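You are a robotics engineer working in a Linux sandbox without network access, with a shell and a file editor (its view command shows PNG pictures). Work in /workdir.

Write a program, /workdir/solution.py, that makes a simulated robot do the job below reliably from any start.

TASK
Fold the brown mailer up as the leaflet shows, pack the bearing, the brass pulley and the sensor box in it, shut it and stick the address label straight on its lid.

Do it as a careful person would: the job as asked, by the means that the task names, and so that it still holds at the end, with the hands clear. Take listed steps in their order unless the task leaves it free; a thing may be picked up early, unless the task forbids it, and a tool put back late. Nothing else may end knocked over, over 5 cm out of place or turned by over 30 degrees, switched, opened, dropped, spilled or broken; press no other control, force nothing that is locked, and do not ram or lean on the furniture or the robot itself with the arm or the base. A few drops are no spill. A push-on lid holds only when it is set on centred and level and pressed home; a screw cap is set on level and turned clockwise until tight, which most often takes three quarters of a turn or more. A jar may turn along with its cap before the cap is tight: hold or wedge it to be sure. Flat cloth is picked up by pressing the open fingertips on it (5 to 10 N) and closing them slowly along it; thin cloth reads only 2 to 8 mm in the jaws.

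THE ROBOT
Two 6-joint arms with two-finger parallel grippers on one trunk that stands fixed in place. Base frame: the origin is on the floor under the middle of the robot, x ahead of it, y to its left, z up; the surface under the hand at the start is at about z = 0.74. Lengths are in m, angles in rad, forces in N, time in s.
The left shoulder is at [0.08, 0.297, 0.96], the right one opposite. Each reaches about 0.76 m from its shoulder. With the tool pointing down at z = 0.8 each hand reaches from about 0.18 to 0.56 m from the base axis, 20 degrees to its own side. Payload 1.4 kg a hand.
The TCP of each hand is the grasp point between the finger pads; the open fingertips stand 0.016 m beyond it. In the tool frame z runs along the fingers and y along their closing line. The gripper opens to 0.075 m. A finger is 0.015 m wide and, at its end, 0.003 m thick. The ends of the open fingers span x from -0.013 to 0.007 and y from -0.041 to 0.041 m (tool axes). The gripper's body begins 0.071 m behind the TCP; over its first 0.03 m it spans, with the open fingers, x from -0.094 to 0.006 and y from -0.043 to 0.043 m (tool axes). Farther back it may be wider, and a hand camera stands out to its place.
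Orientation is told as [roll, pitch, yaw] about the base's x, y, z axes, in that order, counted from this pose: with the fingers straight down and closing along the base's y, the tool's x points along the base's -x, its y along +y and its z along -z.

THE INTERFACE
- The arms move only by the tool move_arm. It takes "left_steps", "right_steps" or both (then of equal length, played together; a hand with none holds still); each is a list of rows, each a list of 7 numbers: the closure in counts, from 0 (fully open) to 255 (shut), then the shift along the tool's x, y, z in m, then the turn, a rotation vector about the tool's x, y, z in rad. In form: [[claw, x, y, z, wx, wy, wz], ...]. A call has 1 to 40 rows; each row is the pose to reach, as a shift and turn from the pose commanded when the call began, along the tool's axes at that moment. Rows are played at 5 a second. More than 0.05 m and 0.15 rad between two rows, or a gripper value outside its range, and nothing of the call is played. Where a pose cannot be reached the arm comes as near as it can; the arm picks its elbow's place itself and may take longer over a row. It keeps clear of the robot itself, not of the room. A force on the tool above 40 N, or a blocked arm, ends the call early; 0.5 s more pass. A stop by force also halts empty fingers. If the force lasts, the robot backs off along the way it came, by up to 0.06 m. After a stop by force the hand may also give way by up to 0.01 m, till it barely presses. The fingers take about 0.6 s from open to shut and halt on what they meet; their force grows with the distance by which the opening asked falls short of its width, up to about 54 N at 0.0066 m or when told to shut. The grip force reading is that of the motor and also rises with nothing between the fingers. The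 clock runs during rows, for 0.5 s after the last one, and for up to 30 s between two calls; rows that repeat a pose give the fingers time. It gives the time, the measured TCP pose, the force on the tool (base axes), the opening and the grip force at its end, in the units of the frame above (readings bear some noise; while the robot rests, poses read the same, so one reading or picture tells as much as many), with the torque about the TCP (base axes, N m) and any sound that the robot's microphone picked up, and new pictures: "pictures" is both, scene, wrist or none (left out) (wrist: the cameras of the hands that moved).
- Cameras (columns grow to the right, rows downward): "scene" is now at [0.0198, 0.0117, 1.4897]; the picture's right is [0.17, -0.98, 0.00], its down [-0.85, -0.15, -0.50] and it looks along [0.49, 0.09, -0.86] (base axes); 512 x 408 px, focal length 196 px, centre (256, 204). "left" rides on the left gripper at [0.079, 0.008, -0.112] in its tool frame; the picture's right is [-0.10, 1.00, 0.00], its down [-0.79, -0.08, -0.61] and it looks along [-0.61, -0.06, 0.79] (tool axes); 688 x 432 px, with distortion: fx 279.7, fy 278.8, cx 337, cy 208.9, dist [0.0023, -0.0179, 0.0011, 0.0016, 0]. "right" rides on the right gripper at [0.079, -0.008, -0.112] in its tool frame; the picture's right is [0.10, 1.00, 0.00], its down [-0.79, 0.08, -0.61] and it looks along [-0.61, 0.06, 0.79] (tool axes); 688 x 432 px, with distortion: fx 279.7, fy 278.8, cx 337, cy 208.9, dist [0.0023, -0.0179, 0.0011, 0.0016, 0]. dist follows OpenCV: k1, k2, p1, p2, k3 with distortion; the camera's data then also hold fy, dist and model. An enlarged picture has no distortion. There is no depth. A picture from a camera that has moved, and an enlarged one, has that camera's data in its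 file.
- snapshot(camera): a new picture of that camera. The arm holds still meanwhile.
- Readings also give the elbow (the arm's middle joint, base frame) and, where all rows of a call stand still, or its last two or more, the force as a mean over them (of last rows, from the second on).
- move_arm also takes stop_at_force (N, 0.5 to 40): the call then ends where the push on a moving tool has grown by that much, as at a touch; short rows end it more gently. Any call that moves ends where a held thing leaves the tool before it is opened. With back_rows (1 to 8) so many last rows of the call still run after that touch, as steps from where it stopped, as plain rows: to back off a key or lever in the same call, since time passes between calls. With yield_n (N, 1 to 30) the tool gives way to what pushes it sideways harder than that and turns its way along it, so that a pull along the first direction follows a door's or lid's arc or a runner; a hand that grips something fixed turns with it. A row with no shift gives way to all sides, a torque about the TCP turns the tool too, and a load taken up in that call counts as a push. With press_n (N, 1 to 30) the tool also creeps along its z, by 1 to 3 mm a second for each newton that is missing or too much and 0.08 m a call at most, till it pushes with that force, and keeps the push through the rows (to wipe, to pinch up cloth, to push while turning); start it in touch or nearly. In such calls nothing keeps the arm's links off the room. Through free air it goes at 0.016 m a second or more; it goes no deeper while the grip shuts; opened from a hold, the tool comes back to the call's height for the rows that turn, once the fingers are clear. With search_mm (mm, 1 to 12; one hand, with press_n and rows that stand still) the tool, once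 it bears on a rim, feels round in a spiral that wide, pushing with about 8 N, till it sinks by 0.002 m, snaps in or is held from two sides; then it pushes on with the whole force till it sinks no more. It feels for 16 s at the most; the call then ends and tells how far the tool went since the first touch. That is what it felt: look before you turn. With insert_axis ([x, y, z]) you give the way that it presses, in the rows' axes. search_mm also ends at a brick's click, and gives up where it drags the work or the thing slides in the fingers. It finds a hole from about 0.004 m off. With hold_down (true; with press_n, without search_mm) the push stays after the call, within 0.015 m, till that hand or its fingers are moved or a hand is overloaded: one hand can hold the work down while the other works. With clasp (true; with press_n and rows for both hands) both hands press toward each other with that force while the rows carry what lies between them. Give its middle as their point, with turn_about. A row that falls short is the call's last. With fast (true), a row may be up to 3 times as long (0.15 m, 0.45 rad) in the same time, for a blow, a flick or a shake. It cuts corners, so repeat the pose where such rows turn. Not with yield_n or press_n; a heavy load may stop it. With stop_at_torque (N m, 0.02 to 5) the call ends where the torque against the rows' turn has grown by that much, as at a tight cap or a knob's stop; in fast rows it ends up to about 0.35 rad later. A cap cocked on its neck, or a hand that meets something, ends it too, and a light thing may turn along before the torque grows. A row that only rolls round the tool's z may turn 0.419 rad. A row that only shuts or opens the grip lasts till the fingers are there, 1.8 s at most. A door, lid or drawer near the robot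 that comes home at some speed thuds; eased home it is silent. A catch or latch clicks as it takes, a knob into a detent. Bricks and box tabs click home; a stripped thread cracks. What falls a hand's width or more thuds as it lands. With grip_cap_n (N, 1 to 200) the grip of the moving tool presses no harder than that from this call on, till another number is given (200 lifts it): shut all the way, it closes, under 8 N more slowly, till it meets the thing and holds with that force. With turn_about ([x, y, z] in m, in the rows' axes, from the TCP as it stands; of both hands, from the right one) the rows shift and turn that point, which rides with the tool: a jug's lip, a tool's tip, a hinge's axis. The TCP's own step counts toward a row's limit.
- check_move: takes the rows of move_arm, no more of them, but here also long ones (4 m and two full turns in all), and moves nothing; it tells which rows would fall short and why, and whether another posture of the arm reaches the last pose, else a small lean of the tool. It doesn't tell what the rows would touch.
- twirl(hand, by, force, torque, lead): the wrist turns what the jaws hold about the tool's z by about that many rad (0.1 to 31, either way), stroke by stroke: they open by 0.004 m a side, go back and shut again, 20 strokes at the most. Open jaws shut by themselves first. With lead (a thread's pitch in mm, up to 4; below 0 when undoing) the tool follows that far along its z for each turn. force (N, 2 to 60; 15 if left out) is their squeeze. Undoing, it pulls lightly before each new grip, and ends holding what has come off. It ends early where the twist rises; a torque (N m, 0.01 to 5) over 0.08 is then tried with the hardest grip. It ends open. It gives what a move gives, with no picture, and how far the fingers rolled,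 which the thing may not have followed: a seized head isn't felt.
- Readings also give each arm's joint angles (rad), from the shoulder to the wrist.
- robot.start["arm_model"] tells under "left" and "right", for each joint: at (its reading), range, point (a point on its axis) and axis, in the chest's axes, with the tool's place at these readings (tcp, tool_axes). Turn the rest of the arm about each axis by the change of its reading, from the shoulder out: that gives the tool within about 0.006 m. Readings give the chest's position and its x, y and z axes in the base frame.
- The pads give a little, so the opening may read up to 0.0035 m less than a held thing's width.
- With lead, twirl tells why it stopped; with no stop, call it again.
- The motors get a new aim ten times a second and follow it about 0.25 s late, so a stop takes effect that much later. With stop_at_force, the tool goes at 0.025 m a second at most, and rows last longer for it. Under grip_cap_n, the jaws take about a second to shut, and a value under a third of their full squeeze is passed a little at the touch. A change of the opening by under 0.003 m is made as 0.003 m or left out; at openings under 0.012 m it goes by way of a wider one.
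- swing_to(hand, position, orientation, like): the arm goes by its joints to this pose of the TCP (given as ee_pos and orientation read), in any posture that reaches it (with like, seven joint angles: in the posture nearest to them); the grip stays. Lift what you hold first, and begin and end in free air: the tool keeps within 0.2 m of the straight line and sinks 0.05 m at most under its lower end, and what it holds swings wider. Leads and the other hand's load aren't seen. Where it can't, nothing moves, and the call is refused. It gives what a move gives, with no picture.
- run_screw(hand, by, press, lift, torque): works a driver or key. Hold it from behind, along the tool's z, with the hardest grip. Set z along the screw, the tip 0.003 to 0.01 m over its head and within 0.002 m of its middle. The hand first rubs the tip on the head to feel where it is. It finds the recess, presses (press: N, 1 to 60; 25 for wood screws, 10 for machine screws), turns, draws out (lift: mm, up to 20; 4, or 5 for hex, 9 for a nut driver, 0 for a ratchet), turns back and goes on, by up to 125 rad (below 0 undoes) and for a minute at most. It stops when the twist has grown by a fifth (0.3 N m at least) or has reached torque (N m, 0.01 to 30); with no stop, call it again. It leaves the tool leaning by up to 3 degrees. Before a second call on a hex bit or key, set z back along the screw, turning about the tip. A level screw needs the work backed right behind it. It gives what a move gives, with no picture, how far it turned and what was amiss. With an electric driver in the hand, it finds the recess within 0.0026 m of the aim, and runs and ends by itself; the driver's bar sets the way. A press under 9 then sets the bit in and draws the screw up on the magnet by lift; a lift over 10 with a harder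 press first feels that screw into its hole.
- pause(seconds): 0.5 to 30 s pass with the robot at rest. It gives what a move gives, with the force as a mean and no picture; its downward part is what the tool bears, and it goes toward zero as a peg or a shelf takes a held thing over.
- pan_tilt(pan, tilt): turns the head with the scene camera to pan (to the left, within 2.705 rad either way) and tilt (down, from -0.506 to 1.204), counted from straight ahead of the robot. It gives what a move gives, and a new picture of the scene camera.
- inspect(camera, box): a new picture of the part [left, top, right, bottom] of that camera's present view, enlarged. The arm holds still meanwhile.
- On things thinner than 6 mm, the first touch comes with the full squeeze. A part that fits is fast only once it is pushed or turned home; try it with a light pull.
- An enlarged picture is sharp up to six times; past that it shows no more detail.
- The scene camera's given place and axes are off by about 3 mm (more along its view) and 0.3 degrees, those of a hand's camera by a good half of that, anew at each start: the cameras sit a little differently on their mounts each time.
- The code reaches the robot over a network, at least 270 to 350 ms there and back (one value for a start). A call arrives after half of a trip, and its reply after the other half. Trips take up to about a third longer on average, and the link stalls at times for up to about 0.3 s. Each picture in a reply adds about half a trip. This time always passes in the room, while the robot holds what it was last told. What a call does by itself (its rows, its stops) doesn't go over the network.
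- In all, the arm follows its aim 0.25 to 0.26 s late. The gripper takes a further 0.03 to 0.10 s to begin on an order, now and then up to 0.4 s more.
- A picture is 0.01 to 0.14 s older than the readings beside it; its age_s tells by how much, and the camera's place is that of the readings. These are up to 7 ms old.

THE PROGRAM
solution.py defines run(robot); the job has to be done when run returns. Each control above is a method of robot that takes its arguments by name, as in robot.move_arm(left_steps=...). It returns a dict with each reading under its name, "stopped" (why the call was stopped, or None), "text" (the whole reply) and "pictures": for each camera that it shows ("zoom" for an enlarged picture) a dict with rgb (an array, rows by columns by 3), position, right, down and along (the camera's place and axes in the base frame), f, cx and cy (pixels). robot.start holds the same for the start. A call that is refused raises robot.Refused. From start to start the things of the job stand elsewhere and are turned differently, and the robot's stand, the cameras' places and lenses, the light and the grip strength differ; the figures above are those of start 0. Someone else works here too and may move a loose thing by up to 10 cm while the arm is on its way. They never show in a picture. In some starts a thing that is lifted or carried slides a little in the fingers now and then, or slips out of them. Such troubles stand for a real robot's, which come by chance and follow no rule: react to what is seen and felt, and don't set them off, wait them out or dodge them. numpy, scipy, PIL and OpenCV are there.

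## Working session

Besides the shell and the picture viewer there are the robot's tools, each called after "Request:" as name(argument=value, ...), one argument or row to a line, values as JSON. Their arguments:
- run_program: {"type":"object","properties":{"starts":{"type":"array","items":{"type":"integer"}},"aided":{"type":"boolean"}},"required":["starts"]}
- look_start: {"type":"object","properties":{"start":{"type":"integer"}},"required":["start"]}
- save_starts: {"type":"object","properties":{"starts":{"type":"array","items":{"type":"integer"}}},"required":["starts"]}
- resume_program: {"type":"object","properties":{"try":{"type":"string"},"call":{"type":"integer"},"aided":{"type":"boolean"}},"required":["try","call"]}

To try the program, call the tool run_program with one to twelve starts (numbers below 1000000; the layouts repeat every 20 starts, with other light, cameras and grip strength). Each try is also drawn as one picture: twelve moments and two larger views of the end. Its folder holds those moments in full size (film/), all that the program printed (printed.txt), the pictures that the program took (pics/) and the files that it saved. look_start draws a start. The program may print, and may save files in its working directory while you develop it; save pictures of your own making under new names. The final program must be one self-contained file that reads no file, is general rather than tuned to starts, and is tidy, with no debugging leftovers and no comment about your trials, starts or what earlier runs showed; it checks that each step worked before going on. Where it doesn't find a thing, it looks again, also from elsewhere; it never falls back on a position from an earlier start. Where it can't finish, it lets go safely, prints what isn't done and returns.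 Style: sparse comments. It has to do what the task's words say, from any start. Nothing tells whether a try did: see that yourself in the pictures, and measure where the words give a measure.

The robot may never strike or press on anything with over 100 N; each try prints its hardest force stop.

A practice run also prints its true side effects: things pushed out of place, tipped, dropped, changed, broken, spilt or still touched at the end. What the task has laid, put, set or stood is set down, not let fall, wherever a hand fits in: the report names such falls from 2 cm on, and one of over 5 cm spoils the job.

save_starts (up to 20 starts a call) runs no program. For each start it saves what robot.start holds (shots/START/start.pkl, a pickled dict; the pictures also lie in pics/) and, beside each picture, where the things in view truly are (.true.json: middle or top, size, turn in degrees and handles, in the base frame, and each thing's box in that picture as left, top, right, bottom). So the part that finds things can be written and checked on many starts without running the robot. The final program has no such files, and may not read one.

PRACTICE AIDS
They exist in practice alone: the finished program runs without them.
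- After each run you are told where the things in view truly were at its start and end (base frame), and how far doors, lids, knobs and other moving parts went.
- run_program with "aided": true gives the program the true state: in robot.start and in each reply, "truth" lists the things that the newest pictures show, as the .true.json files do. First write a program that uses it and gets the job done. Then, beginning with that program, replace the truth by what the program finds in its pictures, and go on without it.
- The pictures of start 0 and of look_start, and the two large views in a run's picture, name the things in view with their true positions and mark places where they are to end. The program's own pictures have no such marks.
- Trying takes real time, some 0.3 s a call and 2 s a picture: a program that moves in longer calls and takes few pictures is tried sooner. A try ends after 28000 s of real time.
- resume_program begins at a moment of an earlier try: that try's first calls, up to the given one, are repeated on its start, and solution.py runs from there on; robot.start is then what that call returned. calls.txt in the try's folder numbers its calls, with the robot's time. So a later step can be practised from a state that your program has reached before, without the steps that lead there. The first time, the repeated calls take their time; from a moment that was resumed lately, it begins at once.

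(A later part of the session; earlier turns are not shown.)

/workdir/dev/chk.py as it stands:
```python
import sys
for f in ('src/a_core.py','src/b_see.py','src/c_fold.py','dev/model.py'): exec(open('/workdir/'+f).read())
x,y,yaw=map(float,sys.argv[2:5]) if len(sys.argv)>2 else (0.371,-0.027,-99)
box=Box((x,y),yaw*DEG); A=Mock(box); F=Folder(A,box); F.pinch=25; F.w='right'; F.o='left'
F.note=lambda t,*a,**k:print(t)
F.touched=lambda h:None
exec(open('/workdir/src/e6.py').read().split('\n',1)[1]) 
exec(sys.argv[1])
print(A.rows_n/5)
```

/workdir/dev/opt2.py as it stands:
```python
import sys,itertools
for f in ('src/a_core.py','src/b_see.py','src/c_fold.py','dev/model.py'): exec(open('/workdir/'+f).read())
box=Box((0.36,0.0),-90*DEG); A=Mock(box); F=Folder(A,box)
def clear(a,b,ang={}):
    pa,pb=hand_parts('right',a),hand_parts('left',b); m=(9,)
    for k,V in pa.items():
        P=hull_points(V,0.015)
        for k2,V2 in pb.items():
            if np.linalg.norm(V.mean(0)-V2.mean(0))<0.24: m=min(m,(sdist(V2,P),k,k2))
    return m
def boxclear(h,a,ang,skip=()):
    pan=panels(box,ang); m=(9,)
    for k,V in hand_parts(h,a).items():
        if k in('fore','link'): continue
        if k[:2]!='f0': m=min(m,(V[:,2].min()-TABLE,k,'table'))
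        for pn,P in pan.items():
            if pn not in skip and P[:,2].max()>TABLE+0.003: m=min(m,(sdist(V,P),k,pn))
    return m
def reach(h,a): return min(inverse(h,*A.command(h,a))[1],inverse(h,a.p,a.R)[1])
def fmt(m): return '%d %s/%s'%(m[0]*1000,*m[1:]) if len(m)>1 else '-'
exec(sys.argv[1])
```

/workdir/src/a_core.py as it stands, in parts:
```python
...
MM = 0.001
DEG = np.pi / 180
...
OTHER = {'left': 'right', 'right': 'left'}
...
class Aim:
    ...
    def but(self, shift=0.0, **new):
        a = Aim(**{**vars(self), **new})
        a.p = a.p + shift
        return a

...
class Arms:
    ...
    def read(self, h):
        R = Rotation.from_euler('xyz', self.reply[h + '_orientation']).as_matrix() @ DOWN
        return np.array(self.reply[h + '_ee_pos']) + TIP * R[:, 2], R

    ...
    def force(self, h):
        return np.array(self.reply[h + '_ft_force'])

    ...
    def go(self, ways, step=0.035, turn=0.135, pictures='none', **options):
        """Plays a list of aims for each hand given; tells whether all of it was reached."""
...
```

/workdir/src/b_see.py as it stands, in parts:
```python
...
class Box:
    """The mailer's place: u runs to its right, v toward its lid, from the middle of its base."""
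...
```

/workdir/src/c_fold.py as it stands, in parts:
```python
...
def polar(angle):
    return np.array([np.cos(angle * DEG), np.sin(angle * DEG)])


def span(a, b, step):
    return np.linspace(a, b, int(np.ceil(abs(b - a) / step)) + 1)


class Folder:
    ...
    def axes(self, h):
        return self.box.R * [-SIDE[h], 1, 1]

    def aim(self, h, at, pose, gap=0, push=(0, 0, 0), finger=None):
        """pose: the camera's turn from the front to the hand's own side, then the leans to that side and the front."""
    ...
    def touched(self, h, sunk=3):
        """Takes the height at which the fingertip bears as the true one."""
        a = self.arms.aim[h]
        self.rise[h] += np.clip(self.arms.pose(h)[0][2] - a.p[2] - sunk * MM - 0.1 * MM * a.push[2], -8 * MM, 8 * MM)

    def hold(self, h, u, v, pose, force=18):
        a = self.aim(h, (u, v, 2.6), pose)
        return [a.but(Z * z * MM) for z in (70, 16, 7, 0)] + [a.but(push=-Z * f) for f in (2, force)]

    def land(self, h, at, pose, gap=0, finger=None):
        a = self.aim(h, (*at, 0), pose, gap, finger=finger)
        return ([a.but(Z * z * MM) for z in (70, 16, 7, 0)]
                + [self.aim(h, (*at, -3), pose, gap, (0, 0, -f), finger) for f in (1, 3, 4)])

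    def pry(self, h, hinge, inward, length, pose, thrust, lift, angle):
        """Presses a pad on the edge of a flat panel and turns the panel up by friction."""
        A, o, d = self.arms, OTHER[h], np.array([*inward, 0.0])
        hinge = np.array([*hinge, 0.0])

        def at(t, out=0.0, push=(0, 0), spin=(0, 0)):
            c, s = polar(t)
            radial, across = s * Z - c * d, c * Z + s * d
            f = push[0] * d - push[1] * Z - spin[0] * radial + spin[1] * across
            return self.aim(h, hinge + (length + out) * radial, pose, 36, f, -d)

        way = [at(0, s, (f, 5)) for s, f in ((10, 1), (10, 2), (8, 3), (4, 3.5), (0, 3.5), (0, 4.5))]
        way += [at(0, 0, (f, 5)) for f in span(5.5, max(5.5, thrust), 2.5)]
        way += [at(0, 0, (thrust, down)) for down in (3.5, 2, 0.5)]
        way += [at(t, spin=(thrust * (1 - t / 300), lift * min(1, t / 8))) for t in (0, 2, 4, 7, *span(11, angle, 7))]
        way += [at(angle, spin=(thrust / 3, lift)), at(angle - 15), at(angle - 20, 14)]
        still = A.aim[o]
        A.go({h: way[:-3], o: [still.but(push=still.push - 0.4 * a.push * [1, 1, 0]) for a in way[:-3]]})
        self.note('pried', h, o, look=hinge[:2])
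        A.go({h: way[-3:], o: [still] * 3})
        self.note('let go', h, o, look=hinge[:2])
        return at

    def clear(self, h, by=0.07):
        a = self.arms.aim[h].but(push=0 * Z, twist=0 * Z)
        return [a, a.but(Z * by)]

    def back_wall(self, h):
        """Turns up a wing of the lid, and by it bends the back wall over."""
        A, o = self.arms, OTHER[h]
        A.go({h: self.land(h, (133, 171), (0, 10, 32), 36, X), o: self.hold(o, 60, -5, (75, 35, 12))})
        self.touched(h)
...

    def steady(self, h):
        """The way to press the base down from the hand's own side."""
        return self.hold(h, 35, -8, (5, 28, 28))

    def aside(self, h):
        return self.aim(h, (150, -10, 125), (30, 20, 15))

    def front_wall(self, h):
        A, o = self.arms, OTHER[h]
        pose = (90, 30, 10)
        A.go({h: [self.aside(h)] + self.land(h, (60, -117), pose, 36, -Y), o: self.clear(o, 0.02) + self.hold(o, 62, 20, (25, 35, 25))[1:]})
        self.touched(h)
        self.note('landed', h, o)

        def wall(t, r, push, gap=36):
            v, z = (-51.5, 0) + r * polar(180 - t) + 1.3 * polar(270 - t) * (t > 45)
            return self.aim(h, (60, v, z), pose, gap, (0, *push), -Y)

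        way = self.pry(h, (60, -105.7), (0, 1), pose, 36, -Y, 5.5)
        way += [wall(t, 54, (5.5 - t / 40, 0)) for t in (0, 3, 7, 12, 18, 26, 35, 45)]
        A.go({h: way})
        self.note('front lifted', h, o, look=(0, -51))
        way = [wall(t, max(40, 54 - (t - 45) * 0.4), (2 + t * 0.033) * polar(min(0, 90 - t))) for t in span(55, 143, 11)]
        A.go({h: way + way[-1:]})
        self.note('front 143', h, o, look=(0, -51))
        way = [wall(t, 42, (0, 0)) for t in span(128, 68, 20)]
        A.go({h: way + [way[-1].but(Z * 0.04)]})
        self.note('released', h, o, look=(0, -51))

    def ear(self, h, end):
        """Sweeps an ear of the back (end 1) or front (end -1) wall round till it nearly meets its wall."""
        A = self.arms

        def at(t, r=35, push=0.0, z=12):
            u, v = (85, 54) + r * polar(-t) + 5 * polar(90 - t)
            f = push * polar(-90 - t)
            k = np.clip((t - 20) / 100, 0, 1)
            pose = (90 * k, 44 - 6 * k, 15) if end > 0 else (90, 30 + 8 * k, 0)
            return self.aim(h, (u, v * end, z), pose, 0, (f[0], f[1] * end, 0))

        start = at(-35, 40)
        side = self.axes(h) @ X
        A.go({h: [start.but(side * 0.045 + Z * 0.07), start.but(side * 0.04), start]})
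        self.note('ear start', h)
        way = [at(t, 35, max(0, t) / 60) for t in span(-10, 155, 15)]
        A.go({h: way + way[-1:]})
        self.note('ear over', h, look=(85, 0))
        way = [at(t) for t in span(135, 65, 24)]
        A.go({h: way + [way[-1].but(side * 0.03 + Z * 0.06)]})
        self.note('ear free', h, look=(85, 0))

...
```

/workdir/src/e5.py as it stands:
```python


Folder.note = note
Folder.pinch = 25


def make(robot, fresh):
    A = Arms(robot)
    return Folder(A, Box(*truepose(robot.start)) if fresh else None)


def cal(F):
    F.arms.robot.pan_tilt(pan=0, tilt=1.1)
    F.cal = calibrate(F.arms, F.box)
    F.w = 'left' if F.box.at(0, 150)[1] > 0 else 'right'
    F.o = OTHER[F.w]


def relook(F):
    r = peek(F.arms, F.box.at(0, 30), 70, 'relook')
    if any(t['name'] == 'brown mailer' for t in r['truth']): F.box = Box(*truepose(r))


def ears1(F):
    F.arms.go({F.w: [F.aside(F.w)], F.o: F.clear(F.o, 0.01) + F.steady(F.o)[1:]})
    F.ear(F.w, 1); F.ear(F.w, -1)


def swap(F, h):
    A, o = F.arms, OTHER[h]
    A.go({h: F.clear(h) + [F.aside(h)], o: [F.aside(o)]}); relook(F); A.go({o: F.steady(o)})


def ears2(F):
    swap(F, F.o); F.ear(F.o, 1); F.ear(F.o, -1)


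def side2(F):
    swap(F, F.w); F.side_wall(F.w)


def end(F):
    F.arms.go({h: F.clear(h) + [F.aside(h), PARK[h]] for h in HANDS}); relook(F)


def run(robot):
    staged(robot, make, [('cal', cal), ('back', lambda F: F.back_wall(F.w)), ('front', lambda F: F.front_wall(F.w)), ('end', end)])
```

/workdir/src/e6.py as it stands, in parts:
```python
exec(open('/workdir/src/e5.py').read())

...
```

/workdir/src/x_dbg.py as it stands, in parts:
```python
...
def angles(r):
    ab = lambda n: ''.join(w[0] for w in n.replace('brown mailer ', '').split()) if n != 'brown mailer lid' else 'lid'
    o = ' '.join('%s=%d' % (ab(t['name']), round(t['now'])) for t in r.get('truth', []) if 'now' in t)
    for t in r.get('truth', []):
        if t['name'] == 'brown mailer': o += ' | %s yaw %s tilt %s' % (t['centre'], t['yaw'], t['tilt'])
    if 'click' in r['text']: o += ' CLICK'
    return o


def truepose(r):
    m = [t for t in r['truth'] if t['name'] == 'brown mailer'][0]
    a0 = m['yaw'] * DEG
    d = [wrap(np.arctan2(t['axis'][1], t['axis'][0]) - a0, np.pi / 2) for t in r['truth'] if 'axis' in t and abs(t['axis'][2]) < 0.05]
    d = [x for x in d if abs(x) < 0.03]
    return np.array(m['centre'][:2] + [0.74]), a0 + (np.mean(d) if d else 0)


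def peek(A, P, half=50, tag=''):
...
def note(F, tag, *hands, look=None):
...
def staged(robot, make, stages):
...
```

```bash
cd /workdir; ./lg 030; ./wz 030 w 2 0.8
```

```text
## /workdir/runs/030_start1/log.txt
resumed cal mismatch 0.0004 10.5 10.5
 5 [15] hold: l [51 19 2] err [ 1 -3 -3] gap 0
 6 [19] landed: r [ 24 -80 6] err [0 2 4] gap 70 rise 1.0
 7 [21] push: r [ 29 -62 7] err [5 9 1] gap 70
 9 [23] light: r [ 29 -61 7] err [4 9 1] gap 70
 10 [25] up: r [ 29 -61 12] err [ 4 10 0] gap 70
 fw=4 | [0.373, -0.028, 0.741] yaw -98.0 tilt 0
 relook | [0.373, -0.028, 0.741] yaw -98.0 tilt 0
!! stopped in row 8 (right hand): the force on the tool passed its limit at 40 N (the readings are from after the stop); the commanded pose is now the measured one []
 16 [32] landed: r [ 23 -99 10] err [0 0 0] gap 36 rise -2.0
 17 [35] push: r [ 27 -94 8] err [ 2 -6 3] gap 37
 19 [37] light: r [ 11 -44 31] err [-14 44 26] gap 36
 20 [39] up: r [ 8 -38 38] err [-17 50 26] gap 36
 | [0.372, -0.029, 0.742] yaw -98.0 tilt 0
 relook | [0.371, -0.029, 0.742] yaw -98.0 tilt 0
 25 [46] landed: r [ 22 -88 5] err [-2 -1 5] gap 60 rise 0.4
 26 [48] push: r [ 24 -48 10] err [-1 28 4] gap 60
 28 [50] light: r [ 12 -36 18] err [-12 40 12] gap 60
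 29 [52] up: r [ 6 -26 30] err [-18 50 18] gap 60
 | [0.392, -0.035, 0.741] yaw -87.0 tilt 0
 relook | [0.392, -0.035, 0.741] yaw -87.0 tilt 0
== after test call 34 real 168
```

View /tmp/m.png

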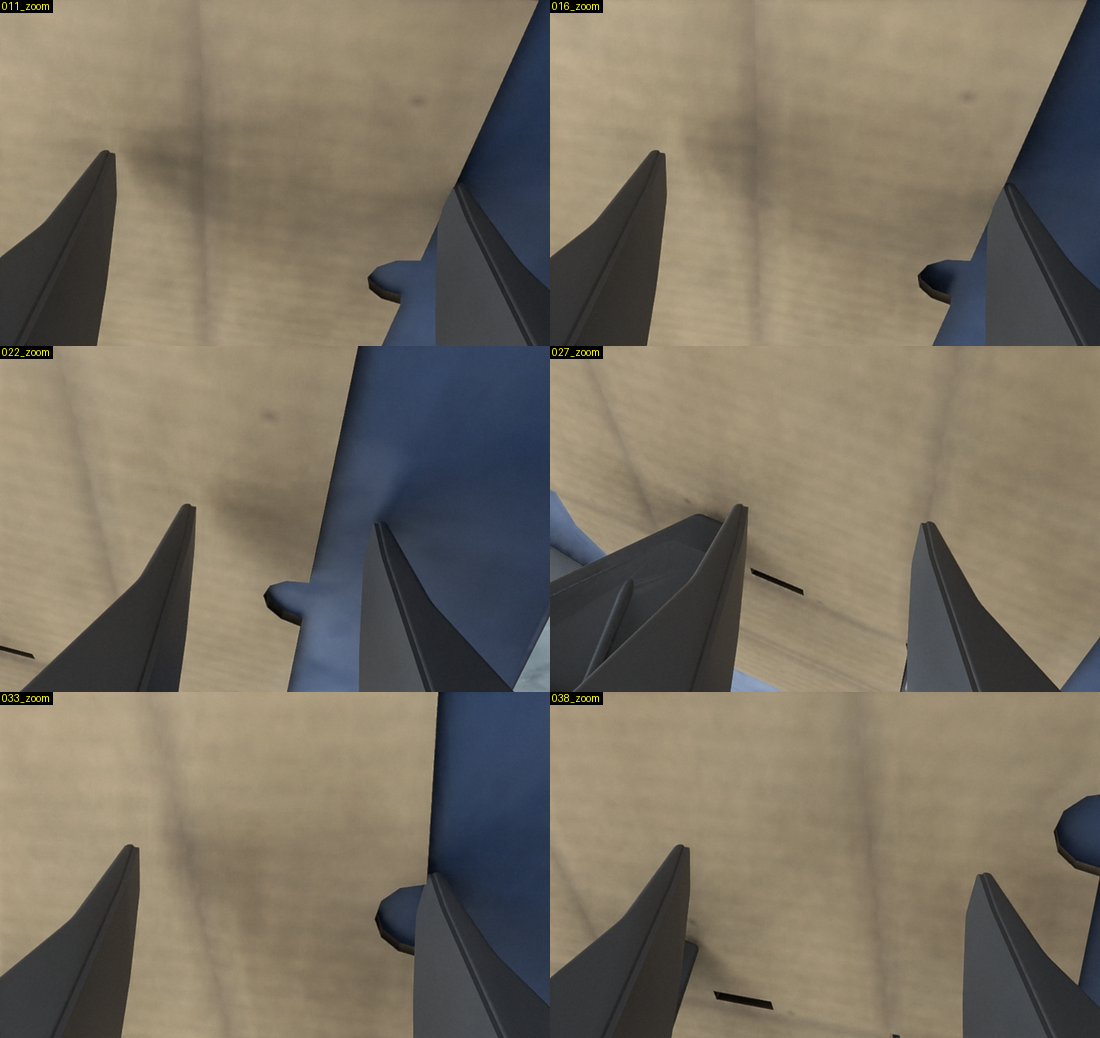

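```bash
cd /workdir; python3 dev/opt2.py '
R=[]
for uw,pw in ((22,(90,35,11)),(22,(90,42,11)),(-22,(90,42,11))):
  W=[F.aim("right",(uw,v,z),pw,70,(0,10,0),-Y) for v,z in((-106,0),(-84,43))]
  for u,v,yaw,out,front in itertools.product((42-uw-10,42-uw),(20,),(25,50,75,100),(35,42),(-20,-10,0)):
    b=F.hold("left",u,v,(yaw,out,front),24)[-1]; r=reach("left",b)
    if r>0.4:
        c=min(clear(w,b) for w in W); bc=boxclear("left",b,{}); R.append((round(min(c[0]*1000,bc[0]*1500)),uw,pw,u,v,yaw,out,front,round(r,2),fmt(c),fmt(bc)))
for r in sorted(R)[::-1][:10]: print(r)
'
```

```text
(34, 22, (90, 42, 11), 20, 20, 50, 42, -20, np.float64(0.77), '34 f2-1/body', '23 f1+1/table')
(34, -22, (90, 42, 11), 64, 20, 50, 42, -20, np.float64(0.87), '34 f2-1/body', '23 f1+1/table')
(28, 22, (90, 42, 11), 10, 20, 50, 42, -20, np.float64(0.74), '27 f2-1/f2-1', '23 f1+1/table')
(28, 22, (90, 42, 11), 10, 20, 25, 42, -20, np.float64(0.71), '27 f2-1/f2-1', '22 f1+1/table')
(28, -22, (90, 42, 11), 54, 20, 50, 42, -20, np.float64(0.87), '27 f2-1/f2-1', '23 f1+1/table')
(28, -22, (90, 42, 11), 54, 20, 25, 42, -20, np.float64(0.84), '27 f2-1/f2-1', '22 f1+1/table')
(27, 22, (90, 42, 11), 20, 20, 25, 42, -20, np.float64(0.74), '26 f2-1/f2-1', '22 f1+1/table')
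(27, -22, (90, 42, 11), 64, 20, 25, 42, -20, np.float64(0.85), '26 f2-1/f2-1', '22 f1+1/table')
(26, 22, (90, 42, 11), 20, 20, 50, 42, -10, np.float64(0.96), '26 f2-1/body', '23 f1+1/table')
(26, 22, (90, 42, 11), 20, 20, 50, 35, -20, np.float64(0.66), '25 f2-1/body', '24 f1+1/table')
```

```bash
cd /workdir; python3 - <<'E'
s=open('src/c_fold.py').read()
old=s[s.index("    def hold(self"):s.index("    def steady(self")]
new='''    def hold(self, h, u, v, pose, force=18):
        a = self.aim(h, (u, v, 2.6), pose)
        return [a.but(Z * z * MM) for z in (70, 22, 11, 7, 3.5, 0)] + [a.but(push=-Z * f) for f in (1, 2, 4, force)]

    def land(self, h, at, pose, gap=0, finger=None):
        a = self.aim(h, (*at, 0), pose, gap, finger=finger)
        return ([a.but(Z * z * MM) for z in (70, 22, 11, 7, 3.5, 0, -3)]
                + [self.aim(h, (*at, -3), pose, gap, (0, 0, -f), finger) for f in (1, 2, 4)])

    def clear(self, h, by=0.07):
        a = self.arms.aim[h].but(push=0 * Z, twist=0 * Z)
        return [a, a.but(Z * by)]

    def pry(self, h, hinge, inward, length, pose, thrust, lift, angle):
        """Presses a pad on the edge of a flat panel and turns the panel up by friction."""
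        A, o, d = self.arms, OTHER[h], np.array([*inward, 0.0])
        hinge = np.array([*hinge, 0.0])

        def at(t, out=0.0, push=(0, 0), spin=(0, 0)):
            c, s = polar(t)
            radial, across = s * Z - c * d, c * Z + s * d
            f = push[0] * d - push[1] * Z - spin[0] * radial + spin[1] * across
            return self.aim(h, hinge + (length + out) * radial, pose, 70, f, -d)

        way = [at(0, s, (f, 5)) for s, f in ((10, 1), (10, 2), (8, 3), (4, 3.5), (0, 3.5), (0, 4.5))]
        way += [at(0, 0, (f, 5)) for f in span(5.5, max(5.5, thrust), 2)]
        way += [at(0, 0, (thrust, down)) for down in (3, 1, 0)]
        way += [at(t, spin=(thrust * (1 - t / 300), lift * min(1, t / 3))) for t in (1, 3, 6, *span(10, angle, 7))]
        way += [at(angle, spin=(thrust / 3, lift)), at(angle - 15), at(angle - 20, 14)]
        still = A.aim[o]
        A.go({h: way[:-3], o: [still.but(push=still.push - 0.4 * a.push * [1, 1, 0]) for a in way[:-3]]})
        self.note('pried', h, o, look=hinge[:2])
        A.go({h: way[-3:], o: [still] * 3})
        self.note('let go', h, o, look=hinge[:2])

    def behind(self, h, hinge, inward, length, pose, lean, t, lap=15, push=0.0, gap=0):
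        """The aim for a finger that bears on a panel's outer face, lapping its edge."""
        d = np.array([*inward, 0.0])
        c, s = polar(t)
        radial, across = s * Z - c * d, c * Z + s * d
        axis = radial if t > 90 - lean else np.cos(lean * DEG) * Z - np.sin(lean * DEG) * d
        p = [*hinge, 1.3] + length * radial - lap * axis - (1.3 if gap else 4) * (across if t > 90 - lean else d)
        return self.aim(h, np.r_[p[:2], max(p[2], 4)], pose, gap, push * across, -d if gap else None)

    def front_wall(self, h):
        A, o = self.arms, OTHER[h]
        pose = (90, 42, 13)
        A.go({h: [self.aside(h)] + self.land(h, (24, -117), pose, 70, -Y), o: self.hold(o, 20, 20, (50, 42, -15), 24)})
        self.touched(h)
        self.note('landed', h, o)
        self.pry(h, (24, -51.5), (0, 1), 54.2, pose, 10, 2.5, 58)
        pose = (90, 36, 18)

        def wall(t, push=0.0):
            return self.behind(h, (62, -51.5), (0, 1), 54, pose, 9, t, 14, push)

        start = self.aim(h, (62, -120, 6), pose)
        way = [start.but(Z * 0.03), start] + [wall(t, 2 + t / 48) for t in span(25, 143, 11)]
        A.go({h: way + way[-1:]})
        self.note('front 143', h, o, look=(0, -51))
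        way = [wall(t) for t in span(128, 68, 20)]
        A.go({h: way + [way[-1].but(Z * 0.05)]})
        self.note('released', h, o, look=(0, -51))

    def back_wall(self, h):
        """Turns up a wing of the lid, and by it bends the back wall over."""
        A, o = self.arms, OTHER[h]
        pose = (0, 12, 32)
        A.go({h: self.land(h, (133, 169), pose, 70, X), o: self.clear(o, 0.04) + self.hold(o, 55, 155, (30, 35, 30))})
        self.touched(h)
        self.note('landed', h, o)
        self.pry(h, (77, 169), (-1, 0), 45, pose, 7, 1.5, 62)
        start = self.aim(h, (134, 160, 5), pose, 60, finger=X)
        way = [start.but(Z * 0.012), start]
        way += [self.behind(h, (77, 157), (-1, 0), 45, (0, out, 32), out, t, 17, 2, gap)
                for t, out, gap in ((27, 12, 56), (38, 12, 52), (50, 10, 45), (62, 8, 36), (75, 4, 26), (89, 0, 16))]
        grip = self.aim(h, (77, 157, 25), (0, 0, 32))
        A.go({h: way + [grip] * 5}, grip_cap_n=self.pinch)
        self.note('wing pinched', h, o, look=(77, 160))
        A.go({o: self.clear(o, 0.03) + self.hold(o, 60, -5, (75, 35, 12))[1:]})

        def carry(wall, lid, lean, push):
            pin = (51.5, 1.3) + 53 * polar(wall) + 47.2 * polar(lid) + 35.4 * polar(lid + 90)
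            return self.aim(h, (77, *(pin - 10 * polar(90 + lean) - (0, 3.2))), (0, 0, lean), 0, (0, *push))

        way = [carry(t, t * 0.1, 32 + t * 0.05, min(1, t / 70) * 4 * polar(90 + t)) for t in span(8, 88, 10)]
        A.go({h: way})
        self.note('wall 88', h, o, look=(0, 51))
        way = [carry(t, t - 78, 36, (4 + (t - 88) * 0.09) * polar(180 + (t - 88) * 1.4)) for t in span(95, 143, 8)]
        A.go({h: way + way[-1:]})
        self.note('wall 143', h, o, look=(0, 51))
        way = [carry(t, 65 - (143 - t) * 0.4, 36, (0, 0)) for t in span(133, 83, 12)]
        A.go({h: way + [way[-1].but(gap=0.03)] * 2 + [way[-1].but(-way[-1].R[:, 2] * 0.05, gap=0.03)]})
        self.note('released', h, o, look=(0, 51))

'''
s=s.replace(old,new)
old=s[s.index("    def front_wall(self, h):\n        A, o = self.arms, OTHER[h]\n        pose = (90, 30, 10)"):s.index("    def ear(self")]
s=s.replace(old,'')
open('src/c_fold.py','w').write(s)
s=open('src/e5.py').read()
s=s.replace("[('cal', cal), ('back', lambda F: F.back_wall(F.w)), ('front', lambda F: F.front_wall(F.w)), ('end', end)]","[('cal', cal), ('front', lambda F: F.front_wall(F.w)), ('back', back), ('end', end)]")
s=s.replace("def ears1(F):","def back(F):\n    F.arms.go({F.w: [F.aside(F.w)]}); relook(F); F.back_wall(F.w)\n\n\ndef ears1(F):")
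open('src/e5.py','w').write(s)
E
./mk e5;  python3 dev/chk.py 'F.front_wall(F.w); A.ang=dict(front=80); A.go({F.w:[F.aside(F.w)]}); F.back_wall(F.w)'
```

```text
smoke ok: == after end call 35 real 4
  30 rows: hands 16 link/f2-1@16 | l reach 13  | r reach 16 
landed
  24 rows: hands 22 j5/f2-1@23
pried
   3 rows: hands 22 j5/f2-1@0
let go
  16 rows: hands 28 j5/f2-1@14 | r x 178 
front 143
   6 rows: hands 36 body/body@0
released
   8 rows: hands 17 link/f2-1@2
  24 rows: hands 29 body/f2+1@6 | l reach 27 
landed
  23 rows: hands 18 body/f3+1@22 | l reach 35 
pried
   3 rows: hands 18 body/f3+1@0 | l reach 35 
let go
  13 rows: hands 36 body/f2+1@2
wing pinched
  21 rows: hands 31 body/body@6 | l box 14 body/front@14 | l reach 32 
   9 rows: hands 44 body/body@8
wall 88
   8 rows: hands 28 body/body@6
wall 143
  11 rows: hands 29 body/body@0
released
52.4
```

Request:
resume_program(
  try="022_start1",
  call=4,
  aided=true,
)

```text
start 1: the program ran to its end; ended at 82 s after 33 calls; force stops 1, the hardest at 40 N; side effects: none; picture: runs/031_start1/film.png
truly, at the start (base frame, m): brown mailer middle [0.371, -0.027, 0.741], turned -99.0 degrees; bearing middle [0.399, 0.262, 0.749], turned -117.0 degrees; brown mailer inside top [0.375, -0.028, 0.743], turned -99.0 degrees; brass pulley middle [0.486, 0.278, 0.753], turned -111.0 degrees; sensor box middle [0.547, 0.114, 0.753], turned 149.0 degrees; address label middle [0.46, -0.329, 0.815], turned -91.0 degrees; brown mailer right front ear middle [0.278, -0.121, 0.741], turned to -0.0 degrees (shut 90.0, open 0.0); brown mailer right outer wall middle [0.353, -0.141, 0.741], turned to -0.0 degrees (shut 90.0, open 0.0); brown mailer right wall top middle [0.348, -0.17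, 0.741], turned to -0.0 degrees (shut 90.0, open 0.0); brown mailer front wall middle [0.294, -0.015, 0.741], turned to 0.0 degrees (shut 90.0, open 0.0); brown mailer right inner wall middle [0.343, -0.199, 0.741], turned to -0.0 degrees (shut 90.0, open 0.0); brown mailer right back ear middle [0.43, -0.145, 0.741], turned to 0.0 degrees (shut 90.0, open 0.0); brown mailer left front ear middle [0.313, 0.091, 0.741], turned to -0.0 degrees (shut 90.0, open 0.0); brown mailer back wall middle [0.448, -0.04, 0.741], turned to -0.0 degrees (shut 90.0, open 0.0); brown mailer left inner wall middle [0.399, 0.144, 0.741], turned to -0.0 degrees (shut 90.0, open 0.0); brown mailer left wall top middle [0.394, 0.116, 0.741], turned to -0.0 degrees (shut 90.0, open 0.0)
truly, at the end (base frame, m): brown mailer middle [0.3, -0.015, 0.741], turned -100.0 degrees; bearing middle [0.399, 0.262, 0.749], turned -117.0 degrees; brown mailer inside top [0.304, -0.016, 0.743], turned -100.0 degrees; brass pulley middle [0.486, 0.278, 0.753], turned -111.0 degrees; sensor box middle [0.547, 0.114, 0.753], turned 149.0 degrees; address label middle [0.46, -0.329, 0.815], turned -91.0 degrees; label feeder middle [0.504, -0.33, 0.777], turned -91.0 degrees; brown mailer right inner wall middle [0.268, -0.186, 0.742], turned to 0.0 degrees (shut 90.0, open 0.0); brown mailer right wall top middle [0.274, -0.157, 0.742], turned to -0.0 degrees (shut 90.0, open 0.0)
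truly, parts that move: brown mailer right front ear turns from 90 (shut) to 0 (open) degrees: -0 at the start, -0 to -0 on the way, 0 at the end; brown mailer right outer wall turns from 90 (shut) to 0 (open) degrees: -0 at the start, -0 to 0.1 on the way, 0.1 at the end; brown mailer right wall top turns from 90 (shut) to 0 (open) degrees: -0 at the start, -0 to -0 on the way, -0 at the end; brown mailer front wall turns from 90 (shut) to 0 (open) degrees: 0 at the start, 0 to 1.9 on the way, 1.1 at the end; brown mailer right inner wall turns from 90 (shut) to 0 (open) degrees: -0 at the start, -0 to -0 on the way, 0 at the end; brown mailer right back ear turns from 90 (shut) to 0 (open) degrees: 0 at the start, 0 to 0.2 on the way, 0.1 at the end; brown mailer left front ear turns from 90 (shut) to 0 (open) degrees: -0 at the start, -0 to 2.2 on the way, 0.7 at the end; brown mailer back wall turns from 90 (shut) to 0 (open) degrees: -0 at the start, -0 to 23.4 on the way, 8.2 at the end
```

```bash
cd /workdir; ./lg 031; ./wz 031 s 4 0.7
```

```text
## /workdir/runs/031_start1/log.txt
resumed cal mismatch 0.0004 10.5 10.5
 5 [17] landed: r [ 25 -82 8] err [0 0 4] gap 70 rise 1.5 l [22 18 3] err [ 2 -2 -2] gap 0 rise 0.0
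 6 [23] pried: r [ 33 -12 56] err [ 8 33 1] gap 70 l [21 16 2] err [ 1 -4 -3] gap 0
 | [0.372, -0.027, 0.741] yaw -99.0 tilt 0
 9 [25] let go: r [ 26 -69 49] err [ 1 1 -2] gap 70 l [21 18 3] err [ 1 -2 -2] gap 0
 | [0.372, -0.027, 0.741] yaw -99.0 tilt 0
!! None ["rightn: row 2 (row 2: the arm would meet the robot's body; short by 0.007 m and 0.017 rad)"]
 11 [27] front 143: r [ 58 -113 41] err [0 0 0] gap 0 l [21 18 3] err [ 1 -2 -2] gap 0
 | [0.372, -0.027, 0.741] yaw -99.0 tilt 0
 13 [30] released: r [ 63 -76 88] err [ 1 -2 -3] gap 0 l [21 18 3] err [ 1 -2 -2] gap 0
 | [0.372, -0.027, 0.741] yaw -99.0 tilt 0
== after front call 15 real 78
 relook | [0.372, -0.027, 0.741] yaw -99.0 tilt 0
 18 [41] landed: r [ 96 164 2] err [-2 -4 -3] gap 70 rise -3.7 l [ 56 149 4] err [ 1 -6 -2] gap 0 rise 0.0
 19 [47] pried: r [ 77 162 29] err [ 14 -6 -12] gap 70 l [ 53 148 3] err [-2 -7 -2] gap 0
 rlw=40 | [0.372, -0.027, 0.742] yaw -99.0 tilt 0
 21 [49] let go: r [ 84 165 40] err [-2 -3 -2] gap 70 l [ 55 148 3] err [ 0 -7 -3] gap 0
 rlw=16 | [0.372, -0.027, 0.742] yaw -99.0 tilt 0
 23 [53] wing pinched: r [ 82 159 31] err [5 2 8] gap 2 l [ 55 148 3] err [ 0 -7 -2] gap 0
 rlw=89 | [0.372, -0.027, 0.742] yaw -99.0 tilt 0
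 26 [62] wall 88: r [ 90 112 80] err [13 11 -4] gap 2 l [ 63 -11 4] err [ 3 -6 -1] gap 0
 rlw=88 low=3 lfe=2 lbe=1 lid=5 bw=21 | [0.36, -0.027, 0.745] yaw -105.0 tilt 2
!! stopped in row 6 (left hand): the force on the tool passed its limit at 40 N (the readings are from after the stop); the commanded pose is now the measured one []
 28 [64] wall 143: r [95 72 91] err [0 0 0] gap 2 l [ 64 -18 8] err [0 0 0] gap 0
 rlw=88 low=1 lbe=1 lid=11 lfe=1 bw=23 fw=2 | [0.332, -0.023, 0.745] yaw -107.0 tilt 2
 30 [68] released: r [ 78 52 140] err [ 1 -6 -6] gap 30 l [ 66 -18 8] err [1 0 0] gap 0
 lbe=1 low=1 bw=8 rlw=52 lfe=1 fw=1 | [0.3, -0.015, 0.741] yaw -100.0 tilt 0
== after back call 32 real 184
 relook | [0.3, -0.015, 0.741] yaw -100.0 tilt 0
== after end call 35 real 194
!! None ['rightn: row 3 (row 3: joint 4 at its end (1 is at the shoulder); short by 0.02 m and 0.035 rad)']
```

View /tmp/m.png

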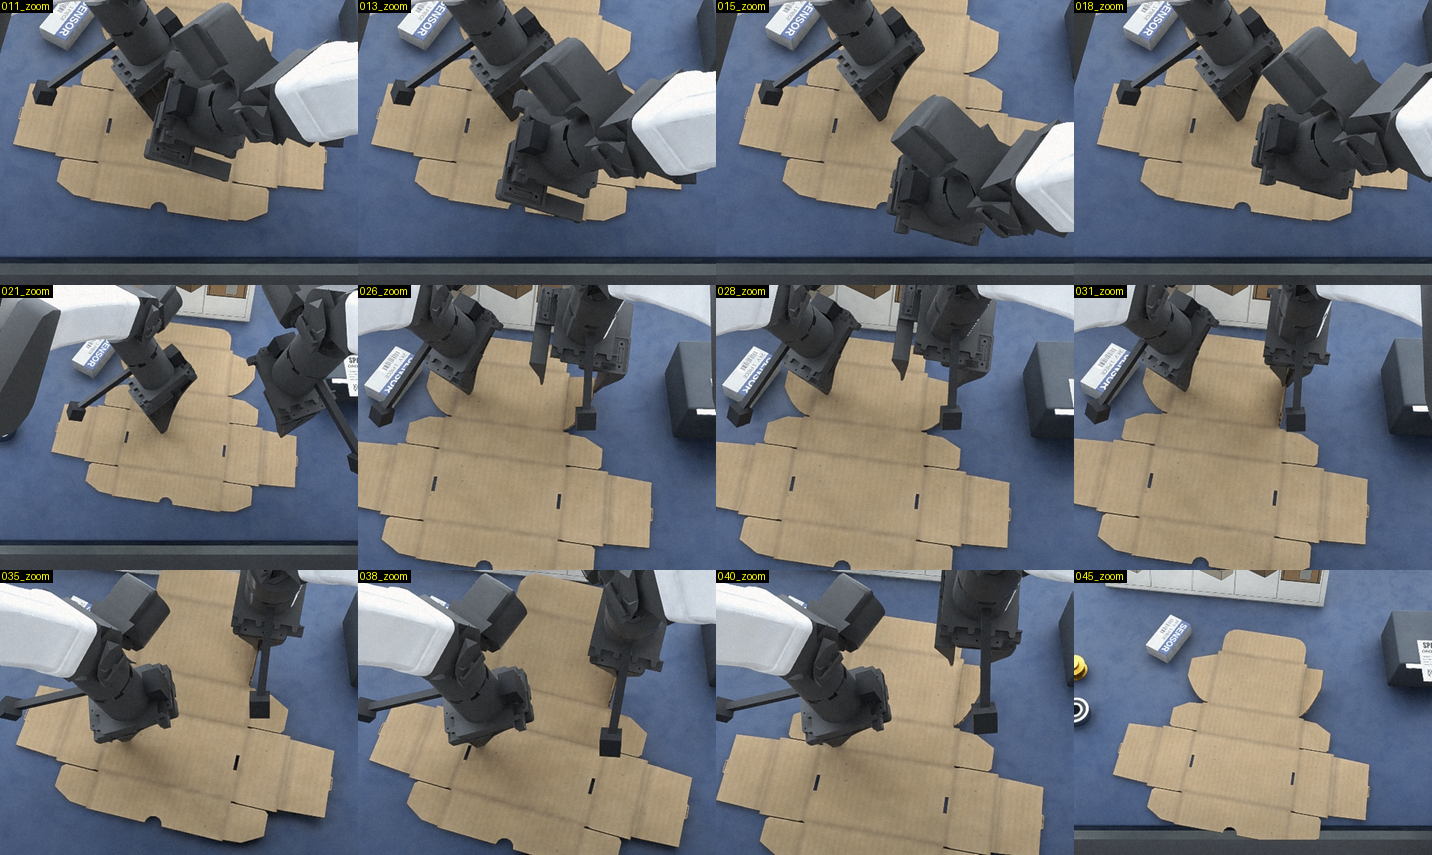

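```bash
cd /workdir; cat > src/e6.py <<'E'
exec(open('/workdir/src/e5.py').read())


def test(F):
    A, h, o = F.arms, F.w, F.o
    hold = F.hold(o, 20, 20, (50, 42, -15), 24)
    A.go({h: [F.aside(h)], o: hold})
    V = [((90, 42, 13), 70, 10, 0), ((90, 42, 13), 70, 7, 0), ((90, 35, 9), 70, 8, 0), ((90, 35, 14), 75, 10, 0), ((90, 35, 14), 75, 6, 0),
         ((100, 35, 12), 75, 8, 0), ((80, 35, 14), 75, 8, 0), ((90, 42, 13), 70, 10, 3), ((90, 25, 12), 75, 8, 0), ((90, 42, 13), 70, 10, 0)]
    for k, (pose, gap, C, wait) in enumerate(V):
        fin, e, u = -Y, -105.7, 30 if pose[1] > 30 else 55
        at = lambda s, z, f, dn: F.aim(h, (u, e - s, z), pose, gap, (0, f, -dn), fin)
        if not A.go({h: F.land(h, (u, e - 11), pose, gap, fin)[1:]}):
            A.go({o: hold[3:]}); continue
        F.touched(h); p0 = A.pose(h)[0]
        way = [at(s, 0, f, 5) for s, f in ((10, 1), (10, 2), (8, 3), (4, 3.5), (0, 3.5), (0, 4.5), (0, 6), (0, (6 + C) / 2), (0, C))]
        way += way[-1:] * wait + [at(0, 0, C, d) for d in (3, 1, 0)]
        way += way[-1:] * wait + [at(0, z, C, -d) for z, d in ((1, 0.8), (3, 2), (5, 2))]
        A.go({h: way}); print(V[k], 'rise %.1f' % (F.rise[h] * 1000), 'moved', np.round(F.axes(h).T @ (A.pose(h)[0] - p0) * 1000, 1), 'F', np.round(F.axes(h).T @ A.force(h)), end='')
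        r = peek(A, F.box.at(0, -100), 30)
        F.box = Box(*truepose(r))
        A.go({h: [at(0, 2, 5, 0), at(0, 0, 2, 1), at(12, 5, 0, 0), at(12, 14, 0, 0), at(-8, 14, 0, 0), at(-8, 9, 0, 0), at(-8, 6, 0, 0), at(-8, 3, 0, 0), at(-8, 2, 0, 1), at(-8, 2, 0, 2), at(-8, 2, 0, 7), at(-8, 2, 0, 7), at(-8, 20, 0, 0)]})


def run(robot):
    staged(robot, make, [('cal', cal), ('test', test)])
E
sed -i "s/o = ' '.join('%s=%d' % (ab(t\['name'\]), round(t\['now'\]))/o = ' '.join('%s=%s' % (ab(t['name']), round(t['now'], 1) if 0.25 < abs(t['now']) < 5 else round(t['now']))/" src/x_dbg.py; sed -i 's/ \[a-z\]+=-?0\\b/ [a-z]+=-?0( |$)/; s#=-?0( |$)//g#=-?0( |$)/ /g; s/ [a-z]+=-?0( |$)/ /g#' lg; cat lg
./mk e6
```

```text
#!/bin/bash
for f in /workdir/runs/$1*/log.txt; do echo "## $f"; sed -E 's/ [a-z]+=-?0( |$)//g; s/ +/ /g' $f; done
smoke ok: == after test call 46 real 5
```

Request:
resume_program(
  try="022_start1",
  call=4,
  aided=true,
)

```text
start 1: the program ran to its end; ended at 142 s after 44 calls; force stops 0; side effects: none; picture: runs/032_start1/film.png
truly, at the start (base frame, m): brown mailer middle [0.371, -0.027, 0.741], turned -99.0 degrees; bearing middle [0.399, 0.262, 0.749], turned -117.0 degrees; brown mailer inside top [0.375, -0.028, 0.743], turned -99.0 degrees; brass pulley middle [0.486, 0.278, 0.753], turned -111.0 degrees; sensor box middle [0.547, 0.114, 0.753], turned 149.0 degrees; address label middle [0.46, -0.329, 0.815], turned -91.0 degrees; brown mailer right front ear middle [0.278, -0.121, 0.741], turned to -0.0 degrees (shut 90.0, open 0.0); brown mailer right outer wall middle [0.353, -0.141, 0.741], turned to -0.0 degrees (shut 90.0, open 0.0); brown mailer right wall top middle [0.348, -0.17, 0.741], turned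 to -0.0 degrees (shut 90.0, open 0.0); brown mailer front wall middle [0.294, -0.015, 0.741], turned to 0.0 degrees (shut 90.0, open 0.0); brown mailer right inner wall middle [0.343, -0.199, 0.741], turned to -0.0 degrees (shut 90.0, open 0.0); brown mailer right back ear middle [0.43, -0.145, 0.741], turned to 0.0 degrees (shut 90.0, open 0.0); brown mailer left front ear middle [0.313, 0.091, 0.741], turned to -0.0 degrees (shut 90.0, open 0.0); brown mailer back wall middle [0.448, -0.04, 0.741], turned to -0.0 degrees (shut 90.0, open 0.0); brown mailer left inner wall middle [0.399, 0.144, 0.741], turned to -0.0 degrees (shut 90.0, open 0.0); brown mailer left wall top middle [0.394, 0.116, 0.741], turned to -0.0 degrees (shut 90.0, open 0.0)
truly, at the end (base frame, m): brown mailer middle [0.376, -0.028, 0.741], turned -97.0 degrees; brown mailer inside top [0.38, -0.028, 0.743], turned -97.0 degrees; brass pulley middle [0.486, 0.278, 0.753], turned -111.0 degrees; sensor box middle [0.547, 0.114, 0.753], turned 149.0 degrees; address label middle [0.46, -0.329, 0.815], turned -91.0 degrees; label feeder middle [0.504, -0.33, 0.777], turned -91.0 degrees; brown mailer right inner wall middle [0.355, -0.201, 0.742], turned to -0.0 degrees (shut 90.0, open 0.0)
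truly, parts that move: brown mailer right front ear turns from 90 (shut) to 0 (open) degrees: -0 at the start, -0 to 0.1 on the way, 0.1 at the end; brown mailer right outer wall turns from 90 (shut) to 0 (open) degrees: -0 at the start, -0 to 0.2 on the way, 0.2 at the end; brown mailer right wall top turns from 90 (shut) to 0 (open) degrees: -0 at the start, -0 to -0 on the way, -0 at the end; brown mailer front wall turns from 90 (shut) to 0 (open) degrees: 0 at the start, 0 to 4.4 on the way, 0 at the end; brown mailer right inner wall turns from 90 (shut) to 0 (open) degrees: -0 at the start, -0 to -0 on the way, -0 at the end; brown mailer right back ear turns from 90 (shut) to 0 (open) degrees: 0 at the start, 0 to 0.1 on the way, 0.1 at the end; brown mailer left front ear turns from 90 (shut) to 0 (open) degrees: -0 at the start, -0 to -0 on the way, 0 at the end; brown mailer back wall turns from 90 (shut) to 0 (open) degrees: -0 at the start, -0 to 0.1 on the way, 0.1 at the end
```

```bash
cd /workdir; ./lg 032
```

```text
## /workdir/runs/032_start1/log.txt
resumed cal mismatch 0.0004 10.5 10.5
((90, 42, 13), 70, 10, 0) rise 1.4 moved [ 4.9 19.7 5.8] F [ 2. -7. -2.] fw=3.4bw=0lbe=0lwt=0lfe=0riw=0 | [0.371, -0.027, 0.741] yaw -99.0 tilt 0
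((90, 42, 13), 70, 7, 0) rise 1.2 moved [ 5.5 21. 5.8] F [ 0. -3. -1.] fw=3.7bw=0 low=0.7row=0rwt=0lid=0| [0.372, -0.027, 0.741] yaw -99.0 tilt 0
((90, 35, 9), 70, 8, 0) rise 1.1 moved [ 5.2 19.5 5.2] F [ 1. -6. -2.] fw=3.3bw=0 low=0.9row=0rwt=0lid=0| [0.373, -0.028, 0.741] yaw -98.0 tilt 0
((90, 35, 14), 75, 10, 0) rise 1.3 moved [ 5.4 20.2 5.2] F [ 2. -8. -3.] fw=3.0bw=0 low=0.9row=0rwt=0lid=0| [0.374, -0.028, 0.741] yaw -98.0 tilt 0
((90, 35, 14), 75, 6, 0) rise 1.1 moved [ 4.6 18.4 6. ] F [-1. -4. -5.] fw=4.0bw=0 low=0.8row=0rwt=0lid=0| [0.374, -0.028, 0.741] yaw -98.0 tilt 0
((100, 35, 12), 75, 8, 0) rise 1.3 moved [ 5. 18.4 6.5] F [ 1. -5. -1.] fw=4.4rfe=0 low=0.8row=0lfe=0lid=0| [0.374, -0.028, 0.741] yaw -98.0 tilt 0
((80, 35, 14), 75, 8, 0) rise 0.7 moved [-19.2 69. 30.4] F [-1. -0. -1.] fw=0 low=0.8row=0lwt=0rwt=0lid=0 | [0.374, -0.028, 0.741] yaw -98.0 tilt 0
((90, 42, 13), 70, 10, 3) rise 1.6 moved [ 5.1 19.6 5.9] F [ 1. -7. -2.] fw=3.7bw=0 low=0.7row=0rwt=0lid=0| [0.375, -0.028, 0.741] yaw -97.0 tilt 0
((90, 25, 12), 75, 8, 0) rise 0.7 moved [ 3.5 18. 5.3] F [ 1. -6. -2.] bw=0 fw=3.4low=0.7rwt=0lfe=0lid=0 | [0.375, -0.028, 0.741] yaw -97.0 tilt 0
((90, 42, 13), 70, 10, 0) rise 1.9 moved [ 5.4 20. 5.9] F [ 3. -8. -2.] fw=3.9bw=0 low=0.7row=0rwt=0lid=0| [0.376, -0.028, 0.741] yaw -97.0 tilt 0
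== after test call 46 real 305
```

```bash
cd /workdir; cat > lg <<'E'
#!/bin/bash
for f in /workdir/runs/$1*/log.txt; do echo "## $f"; perl -pe 's/ [a-z]+=-?0(?![.\d])//g; s/ +/ /g' $f; done
E
cat dev/lay.py; python3 dev/lay.py >/dev/null
```

```text
import json,sys,pickle
sys.path.insert(0,'dev')
from tools import *
exec(open("dev/vis0.py").read())
tiles=[]
for s in range(20):
    T={}
    for c in ('scene','left','right'):
        for t in json.load(open(f'shots/{s}/pics/000_{c}.true.json'))['things']: T.setdefault(t['name'],t)
    p=loadpic(f'shots/{s}/pics/000_scene')
    res=0.003
    im=rect(p,[0,0,0.74],[0,-1,0],[1,0,0],(-0.66,0.66),(0.1,0.9),res)
    def px(x,y): return (int((-y+0.66)/res),int((0.9-x)/res))
    m=T['brown mailer']; a=np.radians(m['yaw']); R=np.array([[np.cos(a),-np.sin(a)],[np.sin(a),np.cos(a)]])
    P=OUT@R.T+m['centre'][:2]
    cv2.polylines(im,[np.array([px(*q) for q in P])],True,(255,255,0),1)
    row=[s,m['centre'][:2],m['yaw']]
    for n,c in (('bearing',(255,0,0)),('brass pulley',(0,255,0)),('sensor box',(0,255,255)),('address label',(255,0,255))):
        if n in T:
            cv2.circle(im,px(*T[n]['centre'][:2]),8,c,1); row+=[n[:3],T[n]['centre'][:2]]+([T[n]['yaw']] if n[0] in 'sa' else [])
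    for sy in (-.3,.3): cv2.circle(im,px(0.06,sy),int(0.465/res),(255,255,255),1)
    cv2.putText(im,str(s),(5,20),0,0.7,(255,255,0),2)
    print(*row)
    tiles.append(im)
M=np.vstack([np.hstack(tiles[i:i+4]) for i in range(0,20,4)])
Image.fromarray(M).save('/tmp/lay.png')
```

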